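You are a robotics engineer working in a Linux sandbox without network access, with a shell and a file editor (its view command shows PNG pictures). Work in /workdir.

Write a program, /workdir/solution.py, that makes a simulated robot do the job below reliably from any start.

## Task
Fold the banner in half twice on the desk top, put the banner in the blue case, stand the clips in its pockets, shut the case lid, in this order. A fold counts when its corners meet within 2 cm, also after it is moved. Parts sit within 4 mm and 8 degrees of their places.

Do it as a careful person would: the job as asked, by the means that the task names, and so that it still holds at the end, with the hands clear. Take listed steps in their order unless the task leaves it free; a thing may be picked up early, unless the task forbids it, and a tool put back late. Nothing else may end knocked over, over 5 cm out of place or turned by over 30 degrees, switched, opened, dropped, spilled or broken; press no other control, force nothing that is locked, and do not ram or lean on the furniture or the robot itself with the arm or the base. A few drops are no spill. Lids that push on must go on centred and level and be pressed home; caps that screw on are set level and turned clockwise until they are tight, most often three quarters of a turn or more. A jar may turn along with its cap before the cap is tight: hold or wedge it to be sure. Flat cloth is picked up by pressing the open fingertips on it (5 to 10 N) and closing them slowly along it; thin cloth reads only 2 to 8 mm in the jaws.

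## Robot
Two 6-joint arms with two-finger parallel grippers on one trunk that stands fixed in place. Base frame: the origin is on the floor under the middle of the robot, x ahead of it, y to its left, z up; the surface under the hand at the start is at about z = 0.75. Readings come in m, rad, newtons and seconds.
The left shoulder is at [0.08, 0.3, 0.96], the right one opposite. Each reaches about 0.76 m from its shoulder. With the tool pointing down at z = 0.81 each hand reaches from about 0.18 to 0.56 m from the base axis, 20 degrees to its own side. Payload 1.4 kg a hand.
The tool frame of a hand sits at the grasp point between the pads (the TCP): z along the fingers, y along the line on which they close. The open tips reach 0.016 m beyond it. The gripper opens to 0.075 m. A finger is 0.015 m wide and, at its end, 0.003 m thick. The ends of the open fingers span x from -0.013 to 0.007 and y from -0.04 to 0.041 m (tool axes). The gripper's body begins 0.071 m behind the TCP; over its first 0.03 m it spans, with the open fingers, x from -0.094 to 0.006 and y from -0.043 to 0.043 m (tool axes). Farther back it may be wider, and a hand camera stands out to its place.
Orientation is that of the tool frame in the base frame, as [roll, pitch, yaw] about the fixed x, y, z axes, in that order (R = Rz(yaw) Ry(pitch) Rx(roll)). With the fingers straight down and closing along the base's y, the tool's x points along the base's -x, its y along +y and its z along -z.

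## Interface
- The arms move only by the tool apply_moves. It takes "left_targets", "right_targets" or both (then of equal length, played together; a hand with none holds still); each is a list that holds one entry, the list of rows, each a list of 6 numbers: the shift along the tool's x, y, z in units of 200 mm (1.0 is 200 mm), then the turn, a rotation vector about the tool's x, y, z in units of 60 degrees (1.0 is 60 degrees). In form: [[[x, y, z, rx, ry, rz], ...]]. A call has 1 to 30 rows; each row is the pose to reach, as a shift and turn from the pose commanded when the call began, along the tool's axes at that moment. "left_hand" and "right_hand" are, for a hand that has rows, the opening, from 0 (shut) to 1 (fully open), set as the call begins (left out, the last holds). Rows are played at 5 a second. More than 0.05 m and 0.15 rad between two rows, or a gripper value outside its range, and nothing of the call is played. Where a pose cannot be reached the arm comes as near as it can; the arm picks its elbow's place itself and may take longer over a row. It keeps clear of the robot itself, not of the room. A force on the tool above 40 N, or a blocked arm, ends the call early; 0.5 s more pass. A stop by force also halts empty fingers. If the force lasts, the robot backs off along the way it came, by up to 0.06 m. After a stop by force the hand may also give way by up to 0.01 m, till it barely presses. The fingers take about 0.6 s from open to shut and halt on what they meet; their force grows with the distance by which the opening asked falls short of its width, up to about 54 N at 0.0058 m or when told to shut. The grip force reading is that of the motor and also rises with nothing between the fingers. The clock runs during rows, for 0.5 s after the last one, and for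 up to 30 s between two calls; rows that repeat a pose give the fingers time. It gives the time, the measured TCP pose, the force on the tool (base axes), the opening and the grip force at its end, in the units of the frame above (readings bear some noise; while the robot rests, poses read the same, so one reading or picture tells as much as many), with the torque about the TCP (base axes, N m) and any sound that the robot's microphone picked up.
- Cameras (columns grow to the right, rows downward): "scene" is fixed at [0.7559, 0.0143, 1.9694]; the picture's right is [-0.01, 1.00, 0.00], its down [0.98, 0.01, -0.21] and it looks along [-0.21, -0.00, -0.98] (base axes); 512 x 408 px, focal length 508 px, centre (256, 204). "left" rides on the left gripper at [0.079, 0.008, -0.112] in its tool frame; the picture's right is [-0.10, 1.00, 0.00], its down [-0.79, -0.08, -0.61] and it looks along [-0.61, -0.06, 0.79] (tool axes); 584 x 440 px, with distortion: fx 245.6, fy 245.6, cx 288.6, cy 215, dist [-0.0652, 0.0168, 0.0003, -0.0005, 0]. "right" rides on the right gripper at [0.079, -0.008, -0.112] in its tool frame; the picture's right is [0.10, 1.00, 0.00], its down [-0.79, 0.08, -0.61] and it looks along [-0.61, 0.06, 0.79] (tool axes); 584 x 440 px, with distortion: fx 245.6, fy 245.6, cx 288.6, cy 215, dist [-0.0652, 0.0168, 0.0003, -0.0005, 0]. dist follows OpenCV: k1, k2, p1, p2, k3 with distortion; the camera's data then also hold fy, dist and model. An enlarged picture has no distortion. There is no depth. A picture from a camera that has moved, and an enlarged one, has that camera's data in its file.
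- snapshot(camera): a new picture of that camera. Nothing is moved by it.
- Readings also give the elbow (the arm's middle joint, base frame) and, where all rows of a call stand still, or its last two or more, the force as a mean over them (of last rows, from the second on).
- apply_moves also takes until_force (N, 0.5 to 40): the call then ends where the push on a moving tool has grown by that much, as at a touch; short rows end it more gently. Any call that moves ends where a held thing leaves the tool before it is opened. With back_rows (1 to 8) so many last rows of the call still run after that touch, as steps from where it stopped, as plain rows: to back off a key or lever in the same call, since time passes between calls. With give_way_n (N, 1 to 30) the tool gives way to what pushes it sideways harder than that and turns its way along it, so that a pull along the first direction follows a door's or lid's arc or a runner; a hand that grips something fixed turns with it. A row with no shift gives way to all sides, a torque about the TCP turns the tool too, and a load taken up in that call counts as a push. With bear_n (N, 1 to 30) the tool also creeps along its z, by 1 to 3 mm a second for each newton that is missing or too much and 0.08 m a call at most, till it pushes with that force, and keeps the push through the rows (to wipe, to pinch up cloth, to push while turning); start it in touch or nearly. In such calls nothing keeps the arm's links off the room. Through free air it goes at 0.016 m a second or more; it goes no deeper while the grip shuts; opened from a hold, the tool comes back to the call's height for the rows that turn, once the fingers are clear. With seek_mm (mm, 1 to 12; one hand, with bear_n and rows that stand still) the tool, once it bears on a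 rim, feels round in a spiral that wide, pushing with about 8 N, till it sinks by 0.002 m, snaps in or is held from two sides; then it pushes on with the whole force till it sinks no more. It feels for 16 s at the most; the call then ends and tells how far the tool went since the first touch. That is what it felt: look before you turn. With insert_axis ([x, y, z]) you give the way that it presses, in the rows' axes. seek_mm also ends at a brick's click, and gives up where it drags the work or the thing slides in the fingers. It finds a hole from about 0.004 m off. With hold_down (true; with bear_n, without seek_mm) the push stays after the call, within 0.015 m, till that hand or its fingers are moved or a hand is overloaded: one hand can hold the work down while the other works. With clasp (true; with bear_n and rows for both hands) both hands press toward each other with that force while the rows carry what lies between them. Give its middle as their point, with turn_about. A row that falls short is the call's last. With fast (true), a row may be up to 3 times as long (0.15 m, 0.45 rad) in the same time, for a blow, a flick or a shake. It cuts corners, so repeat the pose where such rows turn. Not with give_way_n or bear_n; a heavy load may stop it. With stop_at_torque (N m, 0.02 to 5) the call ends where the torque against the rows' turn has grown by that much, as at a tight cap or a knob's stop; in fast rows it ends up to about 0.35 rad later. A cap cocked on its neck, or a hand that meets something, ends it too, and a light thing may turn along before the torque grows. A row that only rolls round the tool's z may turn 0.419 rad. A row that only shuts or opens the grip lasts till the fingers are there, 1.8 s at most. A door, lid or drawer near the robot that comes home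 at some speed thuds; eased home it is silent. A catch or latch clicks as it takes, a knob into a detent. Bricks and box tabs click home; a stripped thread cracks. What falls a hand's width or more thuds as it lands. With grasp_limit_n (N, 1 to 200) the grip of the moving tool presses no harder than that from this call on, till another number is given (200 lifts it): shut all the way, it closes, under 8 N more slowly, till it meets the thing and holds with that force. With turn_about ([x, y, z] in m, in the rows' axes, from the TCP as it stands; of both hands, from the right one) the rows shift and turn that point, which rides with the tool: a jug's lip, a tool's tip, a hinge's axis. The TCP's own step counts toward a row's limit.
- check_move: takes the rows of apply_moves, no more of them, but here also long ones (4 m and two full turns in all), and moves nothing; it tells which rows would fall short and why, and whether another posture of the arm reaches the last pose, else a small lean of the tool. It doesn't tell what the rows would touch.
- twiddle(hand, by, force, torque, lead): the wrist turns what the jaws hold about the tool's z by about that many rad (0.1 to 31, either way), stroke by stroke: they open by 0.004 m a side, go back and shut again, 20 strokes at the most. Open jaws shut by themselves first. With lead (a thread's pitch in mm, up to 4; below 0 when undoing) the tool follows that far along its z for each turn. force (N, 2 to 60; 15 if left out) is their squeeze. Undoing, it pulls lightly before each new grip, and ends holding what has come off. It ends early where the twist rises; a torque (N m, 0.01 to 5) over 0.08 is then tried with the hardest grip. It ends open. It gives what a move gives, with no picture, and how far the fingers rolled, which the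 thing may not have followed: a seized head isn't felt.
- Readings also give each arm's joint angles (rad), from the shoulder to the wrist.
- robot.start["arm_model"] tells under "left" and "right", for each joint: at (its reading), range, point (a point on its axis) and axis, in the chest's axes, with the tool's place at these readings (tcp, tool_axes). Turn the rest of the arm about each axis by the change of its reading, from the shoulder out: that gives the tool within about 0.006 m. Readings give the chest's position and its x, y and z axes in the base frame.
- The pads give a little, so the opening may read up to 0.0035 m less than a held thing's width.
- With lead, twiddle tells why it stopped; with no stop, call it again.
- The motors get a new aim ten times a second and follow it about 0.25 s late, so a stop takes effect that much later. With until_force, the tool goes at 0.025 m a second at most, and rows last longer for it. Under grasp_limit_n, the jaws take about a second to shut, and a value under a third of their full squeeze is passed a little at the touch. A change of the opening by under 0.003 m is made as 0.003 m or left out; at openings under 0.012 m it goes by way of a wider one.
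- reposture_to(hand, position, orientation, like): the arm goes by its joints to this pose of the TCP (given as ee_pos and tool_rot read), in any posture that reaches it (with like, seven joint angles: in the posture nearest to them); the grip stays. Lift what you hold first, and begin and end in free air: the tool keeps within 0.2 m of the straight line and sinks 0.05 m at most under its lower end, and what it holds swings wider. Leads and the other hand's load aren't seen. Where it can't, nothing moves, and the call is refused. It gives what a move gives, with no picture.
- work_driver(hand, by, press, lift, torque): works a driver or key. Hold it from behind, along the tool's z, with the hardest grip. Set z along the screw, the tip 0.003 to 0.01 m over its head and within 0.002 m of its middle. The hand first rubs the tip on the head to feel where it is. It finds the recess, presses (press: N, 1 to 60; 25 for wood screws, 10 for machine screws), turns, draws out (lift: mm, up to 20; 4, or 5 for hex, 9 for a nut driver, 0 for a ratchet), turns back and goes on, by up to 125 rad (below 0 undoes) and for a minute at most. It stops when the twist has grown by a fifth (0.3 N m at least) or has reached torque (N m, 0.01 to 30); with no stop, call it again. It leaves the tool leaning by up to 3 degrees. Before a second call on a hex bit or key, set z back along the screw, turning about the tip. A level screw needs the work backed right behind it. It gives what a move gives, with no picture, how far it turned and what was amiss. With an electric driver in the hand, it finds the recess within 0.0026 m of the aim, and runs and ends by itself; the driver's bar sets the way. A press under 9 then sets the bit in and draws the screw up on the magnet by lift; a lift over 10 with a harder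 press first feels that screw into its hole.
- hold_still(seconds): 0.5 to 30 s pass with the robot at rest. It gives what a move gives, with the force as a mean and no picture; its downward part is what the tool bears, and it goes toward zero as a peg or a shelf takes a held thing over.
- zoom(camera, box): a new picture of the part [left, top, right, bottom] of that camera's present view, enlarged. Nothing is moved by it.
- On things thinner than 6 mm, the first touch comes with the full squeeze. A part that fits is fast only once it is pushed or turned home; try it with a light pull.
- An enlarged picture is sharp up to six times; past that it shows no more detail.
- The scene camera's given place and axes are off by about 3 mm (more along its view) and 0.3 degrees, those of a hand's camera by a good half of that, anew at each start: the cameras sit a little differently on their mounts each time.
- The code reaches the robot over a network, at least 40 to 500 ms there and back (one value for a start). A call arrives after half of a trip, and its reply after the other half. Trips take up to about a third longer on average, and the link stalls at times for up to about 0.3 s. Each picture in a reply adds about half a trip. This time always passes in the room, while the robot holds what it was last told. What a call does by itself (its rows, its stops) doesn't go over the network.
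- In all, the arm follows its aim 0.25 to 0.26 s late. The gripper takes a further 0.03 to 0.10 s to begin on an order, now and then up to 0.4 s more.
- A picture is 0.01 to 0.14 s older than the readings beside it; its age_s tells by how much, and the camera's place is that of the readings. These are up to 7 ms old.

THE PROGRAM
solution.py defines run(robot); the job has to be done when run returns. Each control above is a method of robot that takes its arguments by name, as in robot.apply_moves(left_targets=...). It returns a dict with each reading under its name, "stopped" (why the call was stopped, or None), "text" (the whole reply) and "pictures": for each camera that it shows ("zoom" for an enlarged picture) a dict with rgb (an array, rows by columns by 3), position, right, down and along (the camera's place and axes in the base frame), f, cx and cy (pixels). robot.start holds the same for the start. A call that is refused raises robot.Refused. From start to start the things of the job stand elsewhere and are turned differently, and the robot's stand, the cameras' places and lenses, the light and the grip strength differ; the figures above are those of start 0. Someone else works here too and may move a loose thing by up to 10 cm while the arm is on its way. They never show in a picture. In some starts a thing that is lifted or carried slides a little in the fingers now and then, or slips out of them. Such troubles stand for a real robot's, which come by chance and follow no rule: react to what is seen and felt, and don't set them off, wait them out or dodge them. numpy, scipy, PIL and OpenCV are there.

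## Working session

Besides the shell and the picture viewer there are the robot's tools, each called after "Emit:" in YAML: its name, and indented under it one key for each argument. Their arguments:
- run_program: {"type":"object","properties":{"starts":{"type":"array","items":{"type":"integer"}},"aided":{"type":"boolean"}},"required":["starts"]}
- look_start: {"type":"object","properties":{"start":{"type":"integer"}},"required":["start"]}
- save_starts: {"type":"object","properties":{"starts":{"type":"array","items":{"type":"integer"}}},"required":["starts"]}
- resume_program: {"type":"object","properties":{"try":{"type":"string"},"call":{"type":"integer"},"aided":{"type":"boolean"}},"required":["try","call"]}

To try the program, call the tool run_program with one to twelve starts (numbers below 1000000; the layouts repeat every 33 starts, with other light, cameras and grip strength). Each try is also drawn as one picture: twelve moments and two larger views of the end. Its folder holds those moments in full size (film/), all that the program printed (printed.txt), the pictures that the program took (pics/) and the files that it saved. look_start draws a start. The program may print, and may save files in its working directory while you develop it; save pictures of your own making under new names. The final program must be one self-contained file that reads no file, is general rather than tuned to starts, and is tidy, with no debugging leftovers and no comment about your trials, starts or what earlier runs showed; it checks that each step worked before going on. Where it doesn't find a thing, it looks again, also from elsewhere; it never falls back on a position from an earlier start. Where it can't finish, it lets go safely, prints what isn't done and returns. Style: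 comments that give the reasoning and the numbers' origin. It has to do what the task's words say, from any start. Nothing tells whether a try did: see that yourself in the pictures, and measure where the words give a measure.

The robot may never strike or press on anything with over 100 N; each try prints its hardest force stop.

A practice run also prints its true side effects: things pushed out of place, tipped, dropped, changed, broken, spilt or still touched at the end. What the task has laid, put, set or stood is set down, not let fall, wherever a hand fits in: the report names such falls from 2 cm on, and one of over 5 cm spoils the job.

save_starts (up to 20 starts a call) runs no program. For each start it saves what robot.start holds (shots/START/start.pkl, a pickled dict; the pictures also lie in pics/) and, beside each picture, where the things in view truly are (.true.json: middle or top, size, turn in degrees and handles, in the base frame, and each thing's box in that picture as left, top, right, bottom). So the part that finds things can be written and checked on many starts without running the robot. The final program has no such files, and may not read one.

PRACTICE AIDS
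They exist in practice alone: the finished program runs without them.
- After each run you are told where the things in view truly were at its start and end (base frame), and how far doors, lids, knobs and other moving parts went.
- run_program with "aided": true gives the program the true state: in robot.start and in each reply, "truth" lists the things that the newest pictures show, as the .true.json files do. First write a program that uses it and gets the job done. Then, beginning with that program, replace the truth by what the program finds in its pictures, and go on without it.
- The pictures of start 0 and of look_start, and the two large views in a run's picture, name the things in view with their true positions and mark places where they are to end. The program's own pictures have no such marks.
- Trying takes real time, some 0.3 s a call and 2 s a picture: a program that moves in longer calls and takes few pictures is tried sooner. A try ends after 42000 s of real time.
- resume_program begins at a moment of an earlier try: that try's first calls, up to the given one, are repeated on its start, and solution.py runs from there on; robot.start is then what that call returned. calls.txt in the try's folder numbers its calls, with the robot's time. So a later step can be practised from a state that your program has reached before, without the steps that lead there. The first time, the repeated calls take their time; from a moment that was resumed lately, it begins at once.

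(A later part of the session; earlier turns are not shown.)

```bash
cd /workdir && sed -n 60,132p src/25_fitting.py; sed -n 125,170p src/40_eyes.py; cat src/35_clipview.py; sed -n 1,109p src/20_pictures.py | grep -n -E "def |class " ; cat dev/lib.py
```

```text
def look_up(image, pixels):
    pixels = pixels.astype(np.float32)
    return cv2.remap(image, pixels[..., 0], pixels[..., 1], cv2.INTER_CUBIC, borderMode=cv2.BORDER_REPLICATE)


class EdgeMatch:
    """Where the colour edges of a solid show in a picture, searched across the places where they are expected."""

    def __init__(self, solid, camera, colour, reach, hidden=None):
        points, directions = solid.edges()
        pixels = camera.pixels(points)
        normals = camera.pixels(points + 1e-3 * directions) - pixels
        normals = normals[:, ::-1] * [-1, 1] / (np.linalg.norm(normals, axis=1, keepdims=True) + 1e-9)
        inside = ((pixels > 3) & (pixels < np.array(colour.shape[::-1]) - 4)).all(1)
        inside &= (points - camera.position) @ camera.axes[:, 2] > 0.03
        if hidden is not None:
            inside &= look_up(hidden.astype(np.float32), pixels[None])[0] < 0.5
        index = np.flatnonzero(inside)
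        index = index[solid.trace(camera.position, points[index] - camera.position)[1] > 0.998]
        self.index, self.expected = index[:0], 0
        if len(index) == 0:
            return
        sides = [solid.trace(camera.position, camera.rays(pixels[index] + step * normals[index]))[0] for step in (0.2, -0.2)]
        rise = sides[0] - sides[1]
        index, normals = index[rise != 0], (normals[index] * rise[:, None])[rise != 0]
        self.expected = len(index)
        if len(index) == 0:
            return
        # Of the steps toward the thing's colour, the nearest clear one is taken.
        steps = np.arange(-reach - 1.5, reach + 1.6, 0.5)
        profile = look_up(colour, pixels[index, None] + steps[None, :, None] * normals[:, None])
        gain, steps = profile[:, 6:] - profile[:, :-6], steps[3:-3]
        best = (gain * (1 - 0.5 * np.abs(steps) / reach)).argmax(1)
        spots = pixels[index] + steps[best, None] * normals
        # Blur mixes the two sides' colours linearly, so their shares give the edge to a fraction of a pixel.
        steps = np.arange(-2.5, 2.6, 0.5)
        mix = look_up(camera.rgb.astype(np.float32), spots[:, None] + steps[None, :, None] * normals[:, None])
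        contrast = mix[:, -1] - mix[:, 0]
        share = np.einsum("nsc,nc->ns", mix - mix[:, :1], contrast) / ((contrast**2).sum(1, keepdims=True) + 1)
        spots += (2.5 - 0.5 * (np.clip(share, 0, 1).sum(1) - 0.5))[:, None] * normals
        clear = gain[np.arange(len(best)), best] > 0.35
        if hidden is not None:
            clear &= look_up(hidden.astype(np.float32), spots[None])[0] < 0.5
        self.index, self.spots, self.normals = index[clear], spots[clear], normals[clear]

    def misfit(self, points, camera):
        if len(self.index) == 0:
            return np.zeros(0)
        return ((camera.pixels(points[self.index]) - self.spots) * self.normals).sum(1)


def fit_edges(build, guess, spread, colour, reaches, hidden=None):
    """Adjust numbers till the (solid, camera) pair that build makes of them fits the edges in the picture.

    spread tells how far off each guess may be. Returns the numbers, their covariance,
    and the share of the expected edges that were found in their place.
    """
    guess, spread = np.array(guess, float), np.array(spread, float)
    change = np.zeros(len(guess))

    def misfit(change):
        solid, camera = build(guess + change * spread)
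        return match.misfit(solid.edges()[0], camera)

    for reach in reaches:
        match = EdgeMatch(*build(guess + change * spread), colour, reach, hidden)
        best = least_squares(lambda c: np.append(misfit(c), 0.5 * c), change, bounds=(-5, 5),
                             loss="cauchy", f_scale=max(0.5, reach / 5), max_nfev=10)
        change = best.x
    # Neighbouring edge points err alike, so each counts as if it were off by two pixels.
    covariance = np.linalg.inv(best.jac.T @ best.jac / 2**2 + np.eye(len(guess))) * np.outer(spread, spread)
    return guess + change * spread, covariance, (np.abs(misfit(change)) < 1.5).sum() / max(match.expected, 12)

    def without_lid(self, camera):
        """The picture with the lid masked, whose purple label and orange tab are like banner and clips."""
        mask = camera.hidden.astype(np.uint8)
        for length, half in ((LID_LENGTH, CASE_HALF), (TAB_END + 0.015, TAB_HALF + 0.015)):
            spots = product(np.linspace(0, length, 7), np.linspace(-half, half, 7), (-0.005, 0.005))
            points = np.array([self.case.on_lid(*spot) for spot in spots])
            in_view = (points - camera.position) @ camera.axes[:, 2] > 0.35 * np.linalg.norm(points - camera.position, axis=1)
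            if in_view.any():
                fill_hull(mask, camera.pixels(points[in_view]))
        camera.hidden = mask > 0
        return camera

    def banner(self, camera=None):
        """The banner as it lies on the desk to the left of the case."""
        low, high = self.first_case.place + [-0.21, 0.1], self.first_case.place + [0.36, 0.84]
        return BannerView(camera or self.desk(low, high), low, high)

    def banner_near(self, hand, place, height, reach=0.13):
        """The banner round a place, as that hand's camera shows it."""
        view = BannerView(self.without_lid(self.from_hand(hand)), place - reach, place + reach, height)
        dbg_near(view, hand)
        return view

    def clips(self, camera=None):
        """The clips on the desk to the left of the case."""
        low, high = self.first_case.place + [-0.2, 0.14], self.first_case.place + [0.42, 0.95]
        camera = camera or self.desk(low, high)
        clips = [fit_clip(camera, place, mask) for place, mask in orange_patches(camera) if ((low < place) & (place < high)).all()]
        log('clips', [(mm(c.place), round(np.degrees(c.yaw)), round(c.match, 2)) for c in clips])
        return [clip for clip in clips if clip.match > 0.25]

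    def clips_at_case(self):
        """The pockets in which a clip is seated, and the other clips in the case and before it."""
        case = self.case
        camera = self.desk(*np.sort(case.point([[-0.18, -0.16, 0], [0.1, 0.16, 0]])[:, :2], 0))
        filled, astray = [], []
        for place, mask in orange_patches(camera):
            y = case.local(at(place, 0))[1]
            pocket = min(POCKET_YS, key=lambda pocket: abs(pocket - y))
            if norm(place - case.point([POCKET_X, pocket, 0])[:2]) < 0.02 and seated_in(camera, at(case.place, 0), yawed(case.yaw), pocket):
                filled.append(pocket)
            elif abs(y) < 0.14:
                astray.append(fit_clip(camera, place, mask, CASE_FLOOR))
        log('clips at case', filled, [(mm(self.case.local(at(c.place, 0))[:2] - [POCKET_X, 0]), round(np.degrees(c.yaw)), round(c.match, 2)) for c in astray])
        return filled, astray
# ---------------------------------------------------------------------------------------------
# Seeing the clips
# ---------------------------------------------------------------------------------------------


class Clip:
    """Where a clip stands on the desk; its yaw is that of its length, and counts up to half a turn."""

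    def __init__(self, x, y, yaw, foot=0.0):
        self.place, self.yaw, self.foot = np.array([x, y]), yaw, foot
        self.match = 1.0  # the share of its outline that a picture bore out

    def solid(self):
        return CLIP.placed(at(self.place, self.foot), yawed(self.yaw))

    def corners(self):
        half = np.array([*CLIP_HALF, CLIP_HEIGHT])
        return at(self.place, self.foot) + box_corners(half * [-1, -1, 0], half) @ yawed(self.yaw).T


def orange_patches(camera):
    """The orange patches that are about as large as a clip on the desk would show there, as (place, mask)."""
    orange = ((orangeness(camera.rgb) > 0.5) & ~camera.hidden).astype(np.uint8)
    count, labels, stats, middles = cv2.connectedComponentsWithStats(cv2.morphologyEx(orange, cv2.MORPH_CLOSE, disc(1)))
    patches = []
    for label in range(1, count):
        place = camera.on_plane(middles[label][None], CLIP_HEIGHT / 2)[0]
        expected = cv2.contourArea(cv2.convexHull(camera.pixels(Clip(*place, 0).corners()).astype(np.float32)))
        if 0.3 * expected < stats[label, cv2.CC_STAT_AREA] < 2.5 * expected:
            patches.append((place, labels == label))
    return patches


def fit_clip(camera, place, mask, foot=0.0, foot_doubt=0.001):
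    """The clip that shows as this patch."""
    def overlap(yaw):
        drawn = np.zeros(mask.shape, np.uint8)
        fill_hull(drawn, camera.pixels(Clip(*place, yaw).corners()))
        return (mask & (drawn > 0)).sum() / (mask | (drawn > 0)).sum()

    yaw = max(np.arange(0, np.pi, np.pi / 12), key=overlap)
    size = np.sqrt(mask.sum())
    numbers, _, match = fit_edges(lambda v: (Clip(*v).solid(), camera), [*place, yaw, foot], [0.01, 0.01, 0.3, foot_doubt],
                                  orangeness(camera.rgb), (max(3, size / 6), max(3, size / 12), 3), camera.hidden)
    clip = Clip(*numbers)
    clip.match = match
    return clip


def seated_in(camera, origin, axes, pocket):
    """Whether a picture shows a clip seated in this pocket of the case at that origin and with those axes.

    One that sits on the frame or leans would show 4 mm or more off the middle, or with another outline.
    """
    screen = CASE_BODY.placed(origin, axes).as_screen()

    def build(off):
        return CLIP.placed(origin + axes @ [POCKET_X + off[0], pocket + off[1], CASE_FLOOR], axes @ yawed(np.pi / 2 + off[2])) + screen, camera

    off, _, match = fit_edges(build, np.zeros(3), [0.002, 0.002, 0.05], orangeness(camera.rgb), (7, 4, 3), camera.hidden)
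    log('  seated', pocket, (off[:2] * 1000).round(1), round(np.degrees(off[2])), round(match, 2))
    return np.abs(off[:2]).max() < 0.0035 and abs(off[2]) < 0.12 and match > 0.4
6:class Camera:
9:    def __init__(self, picture):
18:    def moved(self, change, pivot):
24:    def pixels(self, points):
35:    def rays(self, pixels):
40:    def on_plane(self, pixels, height):
45:    def sample(self, image, points, outside=0):
51:def tints(rgb):
57:def purpleness(rgb):
63:def blueness(rgb):
69:def orangeness(rgb):
75:def disc(radius):
79:def covered(rgb):
84:def fill_hull(mask, pixels):
88:def box_corners(low, high):
92:class Chart:
95:    def __init__(self, low, high, height=0.0, cell=0.001):
100:    def read(self, image, places):
105:    def outline(self, mask):
import glob,json,pickle,os,sys
exec(''.join(open(f).read() for f in sorted(glob.glob('/workdir/src/*.py')))+open('/workdir/dev/dbg.py').read())
np.set_printoptions(precision=4,suppress=True,linewidth=200)
def log(*x): print(*x)
def load(png):
    d=json.load(open(png[:-4]+'.json')); d['rgb']=cv2.imread(png)[...,::-1].copy(); c=Camera(d); c.hidden=np.zeros(c.rgb.shape[:2],bool); return c
```

```bash
cd /workdir && cat src/48_crew.py; sed -n 1,125p src/70_clips.py
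```

```text
# ---------------------------------------------------------------------------------------------
# Getting about
# ---------------------------------------------------------------------------------------------

TRAVEL_HEIGHT = 0.14  # of the TCP, clear of the case's walls, the clips and the crumpled banner


def raised(pose, by):
    return pose[0] + UP * by, pose[1]


class Crew:
    """Arms and eyes together: what every step of the job builds on."""

    def __init__(self, arms, eyes):
        self.arms, self.eyes = arms, eyes

    @property
    def case(self):
        return self.eyes.case

    @property
    def edge(self):
        """The desk's near edge, which the case stands a little way behind."""
        return self.eyes.first_case.place[0] - 0.175

    def route(self, hand, goal, height, pace):
        """Rows to a goal: up, round and down, drawn back toward the robot as far as the open lid requires."""
        start = self.arms.aim[hand]

        def aloft(pose, back):
            point = np.append(pose[0][:2], max(pose[0][2], DESK_Z + height))
            if back == 0:
                return within_reach(hand, (point, pose[1]), ELBOW_BENT)
            out = point[:2] - ARM_ROOT[hand]
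            point[:2] -= unit(out) * np.clip(norm(out) - 0.28, 0, back)
            return upright(hand, point, yaw_of(pose[1]))

        def leg(a, b, speed, between=blend):
            count = int(np.ceil(stride(a, b) / (ROW_TIME * min(speed, pace)) - 0.01))
            return [within_reach(hand, between(a, b, step / count)) for step in range(1, count + 1)]

        best, most = None, -np.inf
        enough = min(0.035, *(self.case.clearance(hand, pose, walls=False) - 0.003 for pose in (start, goal)))
        for back in (0, 0.06, 0.12, 0.2, 0.3):
            corners = [start, aloft(start, 0), aloft(start, back), aloft(goal, back), aloft(goal, 0), goal]
            # The arm trails its rows and so cuts corners, which matters most on the way up and down.
            rows = leg(*corners[0:2], 0.22) + leg(*corners[1:3], 0.3)
            rows += leg(*corners[2:4], 0.42, lambda a, b, share: swung(hand, a, b, share))
            rows += leg(*corners[3:5], 0.3) + leg(*corners[4:6], 0.18) + [within_reach(hand, goal)]
            room = min(self.case.clearance(hand, pose, walls=False) for pose in rows)
            if room > most:
                best, most = rows, room
            if room >= enough:
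                break
        if most < 0.015: log('TIGHT ROUTE', hand, round(most, 3), round(enough, 3))
        return best

    def travel(self, goals, gaps=None, height=TRAVEL_HEIGHT, wait=0, pace=0.5):
        rows = {hand: self.route(hand, goal, height, pace) for hand, goal in goals.items()}
        return self.arms.play(self.in_turn(rows) if len(rows) == 2 else rows, gaps, wait)

    def in_turn(self, rows):
        """Both hands' rows, with one hand setting off later if the arms would otherwise meet on the way."""
        def room(rows):
            count = max(map(len, rows.values()))
            return min(between_arms({hand: poses[min(k, len(poses) - 1)] for hand, poses in rows.items()}) for k in range(count))

        orders = [{**rows, hand: [self.arms.aim[hand]] * delay + rows[hand]} for delay in (0, 3, 6, 12, 24) for hand in HANDS]
        return max(orders, key=lambda order: round(min(room(order), ARM_ROOM + 0.01), 2))

    def park(self, hands=HANDS):
        """Draw the hands back; should that be stopped, they go one by one."""
        for group in [hands] + [[hand] for hand in 2 * tuple(hands)]:
            away = {hand: PARKED[hand] for hand in group if stride(self.arms.aim[hand], PARKED[hand]) > 0.01}
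            if away:
                self.travel(away)
        for hand in hands:
            if stride(self.arms.aim[hand], PARKED[hand]) > 0.01:
                raise Trouble(f"the {hand} arm is blocked")
            self.arms.regain(hand)

    def other_views(self):
        """Pictures of the desk from the hands, for what the scene camera doesn't show. They start and end parked."""
        for hand, ys in (("left", (0.55, 0.25)), ("right", (-0.4, -0.1))):
            for y in ys:
                self.arms.go(hand, looking_pose(hand, at([0.25, y], 0.28), at([0.48, y], 0)), speed=0.3, wait=1)
                camera = self.eyes.from_hand(hand)
                self.arms.go(hand, PARKED[hand], speed=0.3)
                yield camera

    def locate_case(self):
        """Find the case: where it was, else anywhere, else with the hands' cameras."""
        eyes = self.eyes
        if self.case and eyes.check_case(self.case):
            return
        if not (eyes.find_case(eyes.scene()) or any(map(eyes.find_case, self.other_views()))):
            raise Trouble("the open case is not to be seen")
# ---------------------------------------------------------------------------------------------
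# The clips
# ---------------------------------------------------------------------------------------------

CLIP_GRIP_HEIGHT = 0.016  # of the fingertips over the clip's foot: they stay above the pockets' frame
CLIP_HOVER = 0.045  # from here the hand camera sees all of the clip past the fingers
CLIP_PACE = 0.25  # a clip that slips out at this speed is too slow to topple
# A pocket leaves 1.2 mm a side and the arm hits a place to about 2 mm, so the clip goes in leaning, one corner first.
# Across and along the pocket: the lean, how far from the far walls the corner enters, how far past them the hand aims.
POCKET_LEAN, POCKET_ENTRY, POCKET_OVER = np.array([0.2, 0.16]), 0.005, np.array([0.007, 0.01])
POCKET_PRESS = 0.003  # the hand aims this far under what the clip rides on


class Hold:
    """A way for a hand to hold a clip: the hand's yaw and tilt, and the clip's yaw against the hand's."""

    def __init__(self, hand, yaw, tilt, twist, opening):
        self.hand, self.yaw, self.tilt, self.twist, self.opening = hand, yaw, tilt, twist, opening
        self.high = 0.0  # how much higher than planned the fingers took it

    def pose(self, place, yaw, rise=0.0):
        """The hand's pose when the held clip stands at a place. Tilted fingers reach a little past its middle."""
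        axes = tool(yaw, self.tilt)
        past, lower = (0.006 * self.tilt, 0.004) if self.tilt else (-0.003, 0.0)
        return at(place + past * heading(yaw), CLIP_GRIP_HEIGHT - lower + rise) - TIP * axes[:, 2], axes


class PocketView:
    """A pocket and the held clip as one picture shows both, so that the errors of arm and camera drop out.

    The seat is the shift of the clip's foot from the TCP and its turn, in the tool's axes.
    """

    def __init__(self, floor, axes, seat):
        self.floor, self.axes, self.seat = floor, axes, seat

    def foot(self, pose):
        """Where the clip's foot is against the pocket's floor when the hand has this pose."""
        return (pose[0] + pose[1] @ self.seat[:3] - self.floor) @ self.axes

    def pose(self, yaw, shift, height, lean=(0, 0)):
        """The hand's pose with the clip's foot this far from the pocket's floor, and its top leaning that way."""
        axes = self.axes @ turn(np.append(across(lean), 0)) @ tool(yaw) @ turn(-self.seat[3:])
        return self.floor + self.axes @ np.append(shift, height) - axes @ self.seat[:3], axes


class ClipHands(Crew):
    """Picks clips up, moves them about the desk and stands them in the pockets."""

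    def __init__(self, arms, eyes):
        super().__init__(arms, eyes)
        self.others, self.outline = [], np.zeros((0, 2))  # the clips and the banner that a hand has to keep off

    def survey(self, count):
        """The clips on the desk; if the scene camera shows fewer than so many, the hands' cameras look too."""
        self.park()
        clips = self.eyes.clips()
        for camera in self.other_views() if len(clips) < count else ():
            clips += [new for new in self.eyes.clips(camera)
                      if new.match > 0.6 and all(norm(new.place - clip.place) > 0.035 for clip in clips)]
            if len(clips) >= count:
                break
        return clips

    def room(self, hand, pose, opening):
        """How far fingers, gripper and camera stay from the case and from what lies on the desk, taken as 35 mm high."""
        fingers = [[x, side * (opening / 2 + 0.006), 0.008, 0.007] for side in (-1, 1) for x in (-0.008, 0.003)]
        spheres = np.vstack([fingers, HAND_SPHERES[[0, 1, 2, 3, 8, 9]]])
        middles = pose[0] + spheres[:, :3] @ pose[1].T
        things = np.vstack([self.outline] + [other.solid().edges()[0][:, :2] for other in self.others])
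        level = np.linalg.norm(middles[:, None, :2] - things, axis=-1).min(1, initial=1)
        gaps = np.hypot(level, np.maximum(middles[:, 2] - DESK_Z - 0.035, 0)) - spheres[:, 3]
        return min(gaps.min(), self.case.clearance(hand, pose), off_trunk(hand, pose))

    def hold_for(self, hand, clip, then=None):
        """The best way to take a clip, with which the hand can also stand it at the place then; None if there is none.

        The right hand takes it as the pockets need it: upright and across its width.
        """
        out, best, least = outward(hand, clip.place), None, np.inf
        ways = product(range(4), (0, -0.25, 0.25, -0.5, 0.5), np.arange(0, 0.91, 0.1))
        for quarter, off, tilt in ways if hand == "left" else product((0, 2), [0], [0]):
            yaw = out + wrap(clip.yaw + quarter * np.pi / 2 + off - out)
            cost = 1.2 * (quarter % 2) + 4 * abs(off) + 2 * tilt + 0.3 * abs(yaw - out)
            if cost > least or abs(yaw - out) > MOST_TWIST:
                continue
            width = 2 * (CLIP_HALF[0] * abs(np.sin(yaw - clip.yaw)) + CLIP_HALF[1] * abs(np.cos(yaw - clip.yaw)))
            hold = Hold(hand, yaw, tilt, quarter * np.pi / 2, width + (0.01 if clip.foot > 0 else 0.018))
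            poses = [hold.pose(clip.place, yaw)] + ([] if then is None else [hold.pose(then, outward(hand, then))])
            if min(joint_room(hand, *pose, elbow=0) for pose in poses) > 0.05:
                cost += 200 * max(0.0, 0.008 - self.room(hand, poses[0], hold.opening)) - 4 * min(joint_room(hand, *poses[0]) - 0.1, 0)
                if cost < least:
                    best, least = hold, cost
        return best

    def sight(self, hand, clip):
        """The clip nearest to an expected one as the hand's camera shows it, or None."""
        camera = self.eyes.from_hand(hand)
        patches = [patch for patch in orange_patches(camera) if norm(patch[0] - clip.place) < 0.15]
        if not patches:
            return None
        seen = fit_clip(camera, *min(patches, key=lambda patch: norm(patch[0] - clip.place)), clip.foot, 0.005)
        log('sight', hand[0], mm(seen.place - clip.place), round(np.degrees(seen.yaw)), 'foot', mm(seen.foot), round(seen.match, 2))
        return seen if seen.match > 0.45 else None

    def pick(self, hand, clip, then=None):
        """Returns the hold, or None if the clip wasn't got. It may have been moved meanwhile, so the hand looks first."""
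        arms = self.arms
        for _ in range(3):
            self.others = [other for other in self.others if norm(other.place - clip.place) > 0.022]
            hold = self.hold_for(hand, clip, then)
            if hold is None:
                return None
            self.travel({hand: within_reach(hand, hold.pose(clip.place, hold.yaw, CLIP_HOVER))}, {hand: hold.opening}, wait=1)
            seen = self.sight(hand, clip)
            if seen is None:
                return None
            turned = wrap(seen.yaw - clip.yaw, np.pi)
            if norm(seen.place - clip.place) < 0.02 and abs(turned) < 0.25:
                break
            clip = Clip(*seen.place, seen.yaw, clip.foot)
        else:
            return None
        hold.yaw += turned
        arms.go(hand, within_reach(hand, hold.pose(seen.place, hold.yaw, seen.foot + 0.025)), speed=0.1, wait=1)
```

```bash
cd /workdir; ls; wc -l src/*.py
```

```text
__pycache__
dev
old
pics
runs
shots
solution.py
src
src_v1
src_v10
src_v11
src_v2
src_v3
src_v4
src_v5
src_v6
src_v7
src_v8
src_v9
start0
v
   398 src/10_motion.py
   109 src/20_pictures.py
   132 src/25_fitting.py
    72 src/27_models.py
   174 src/30_bannerview.py
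    62 src/35_clipview.py
   170 src/40_eyes.py
    91 src/45_calibration.py
    98 src/48_crew.py
   302 src/50_cloth.py
   256 src/55_spread.py
   232 src/60_fold.py
    92 src/65_stow.py
   266 src/70_clips.py
   106 src/80_lid.py
    31 src/90_run.py
  2591 total
```

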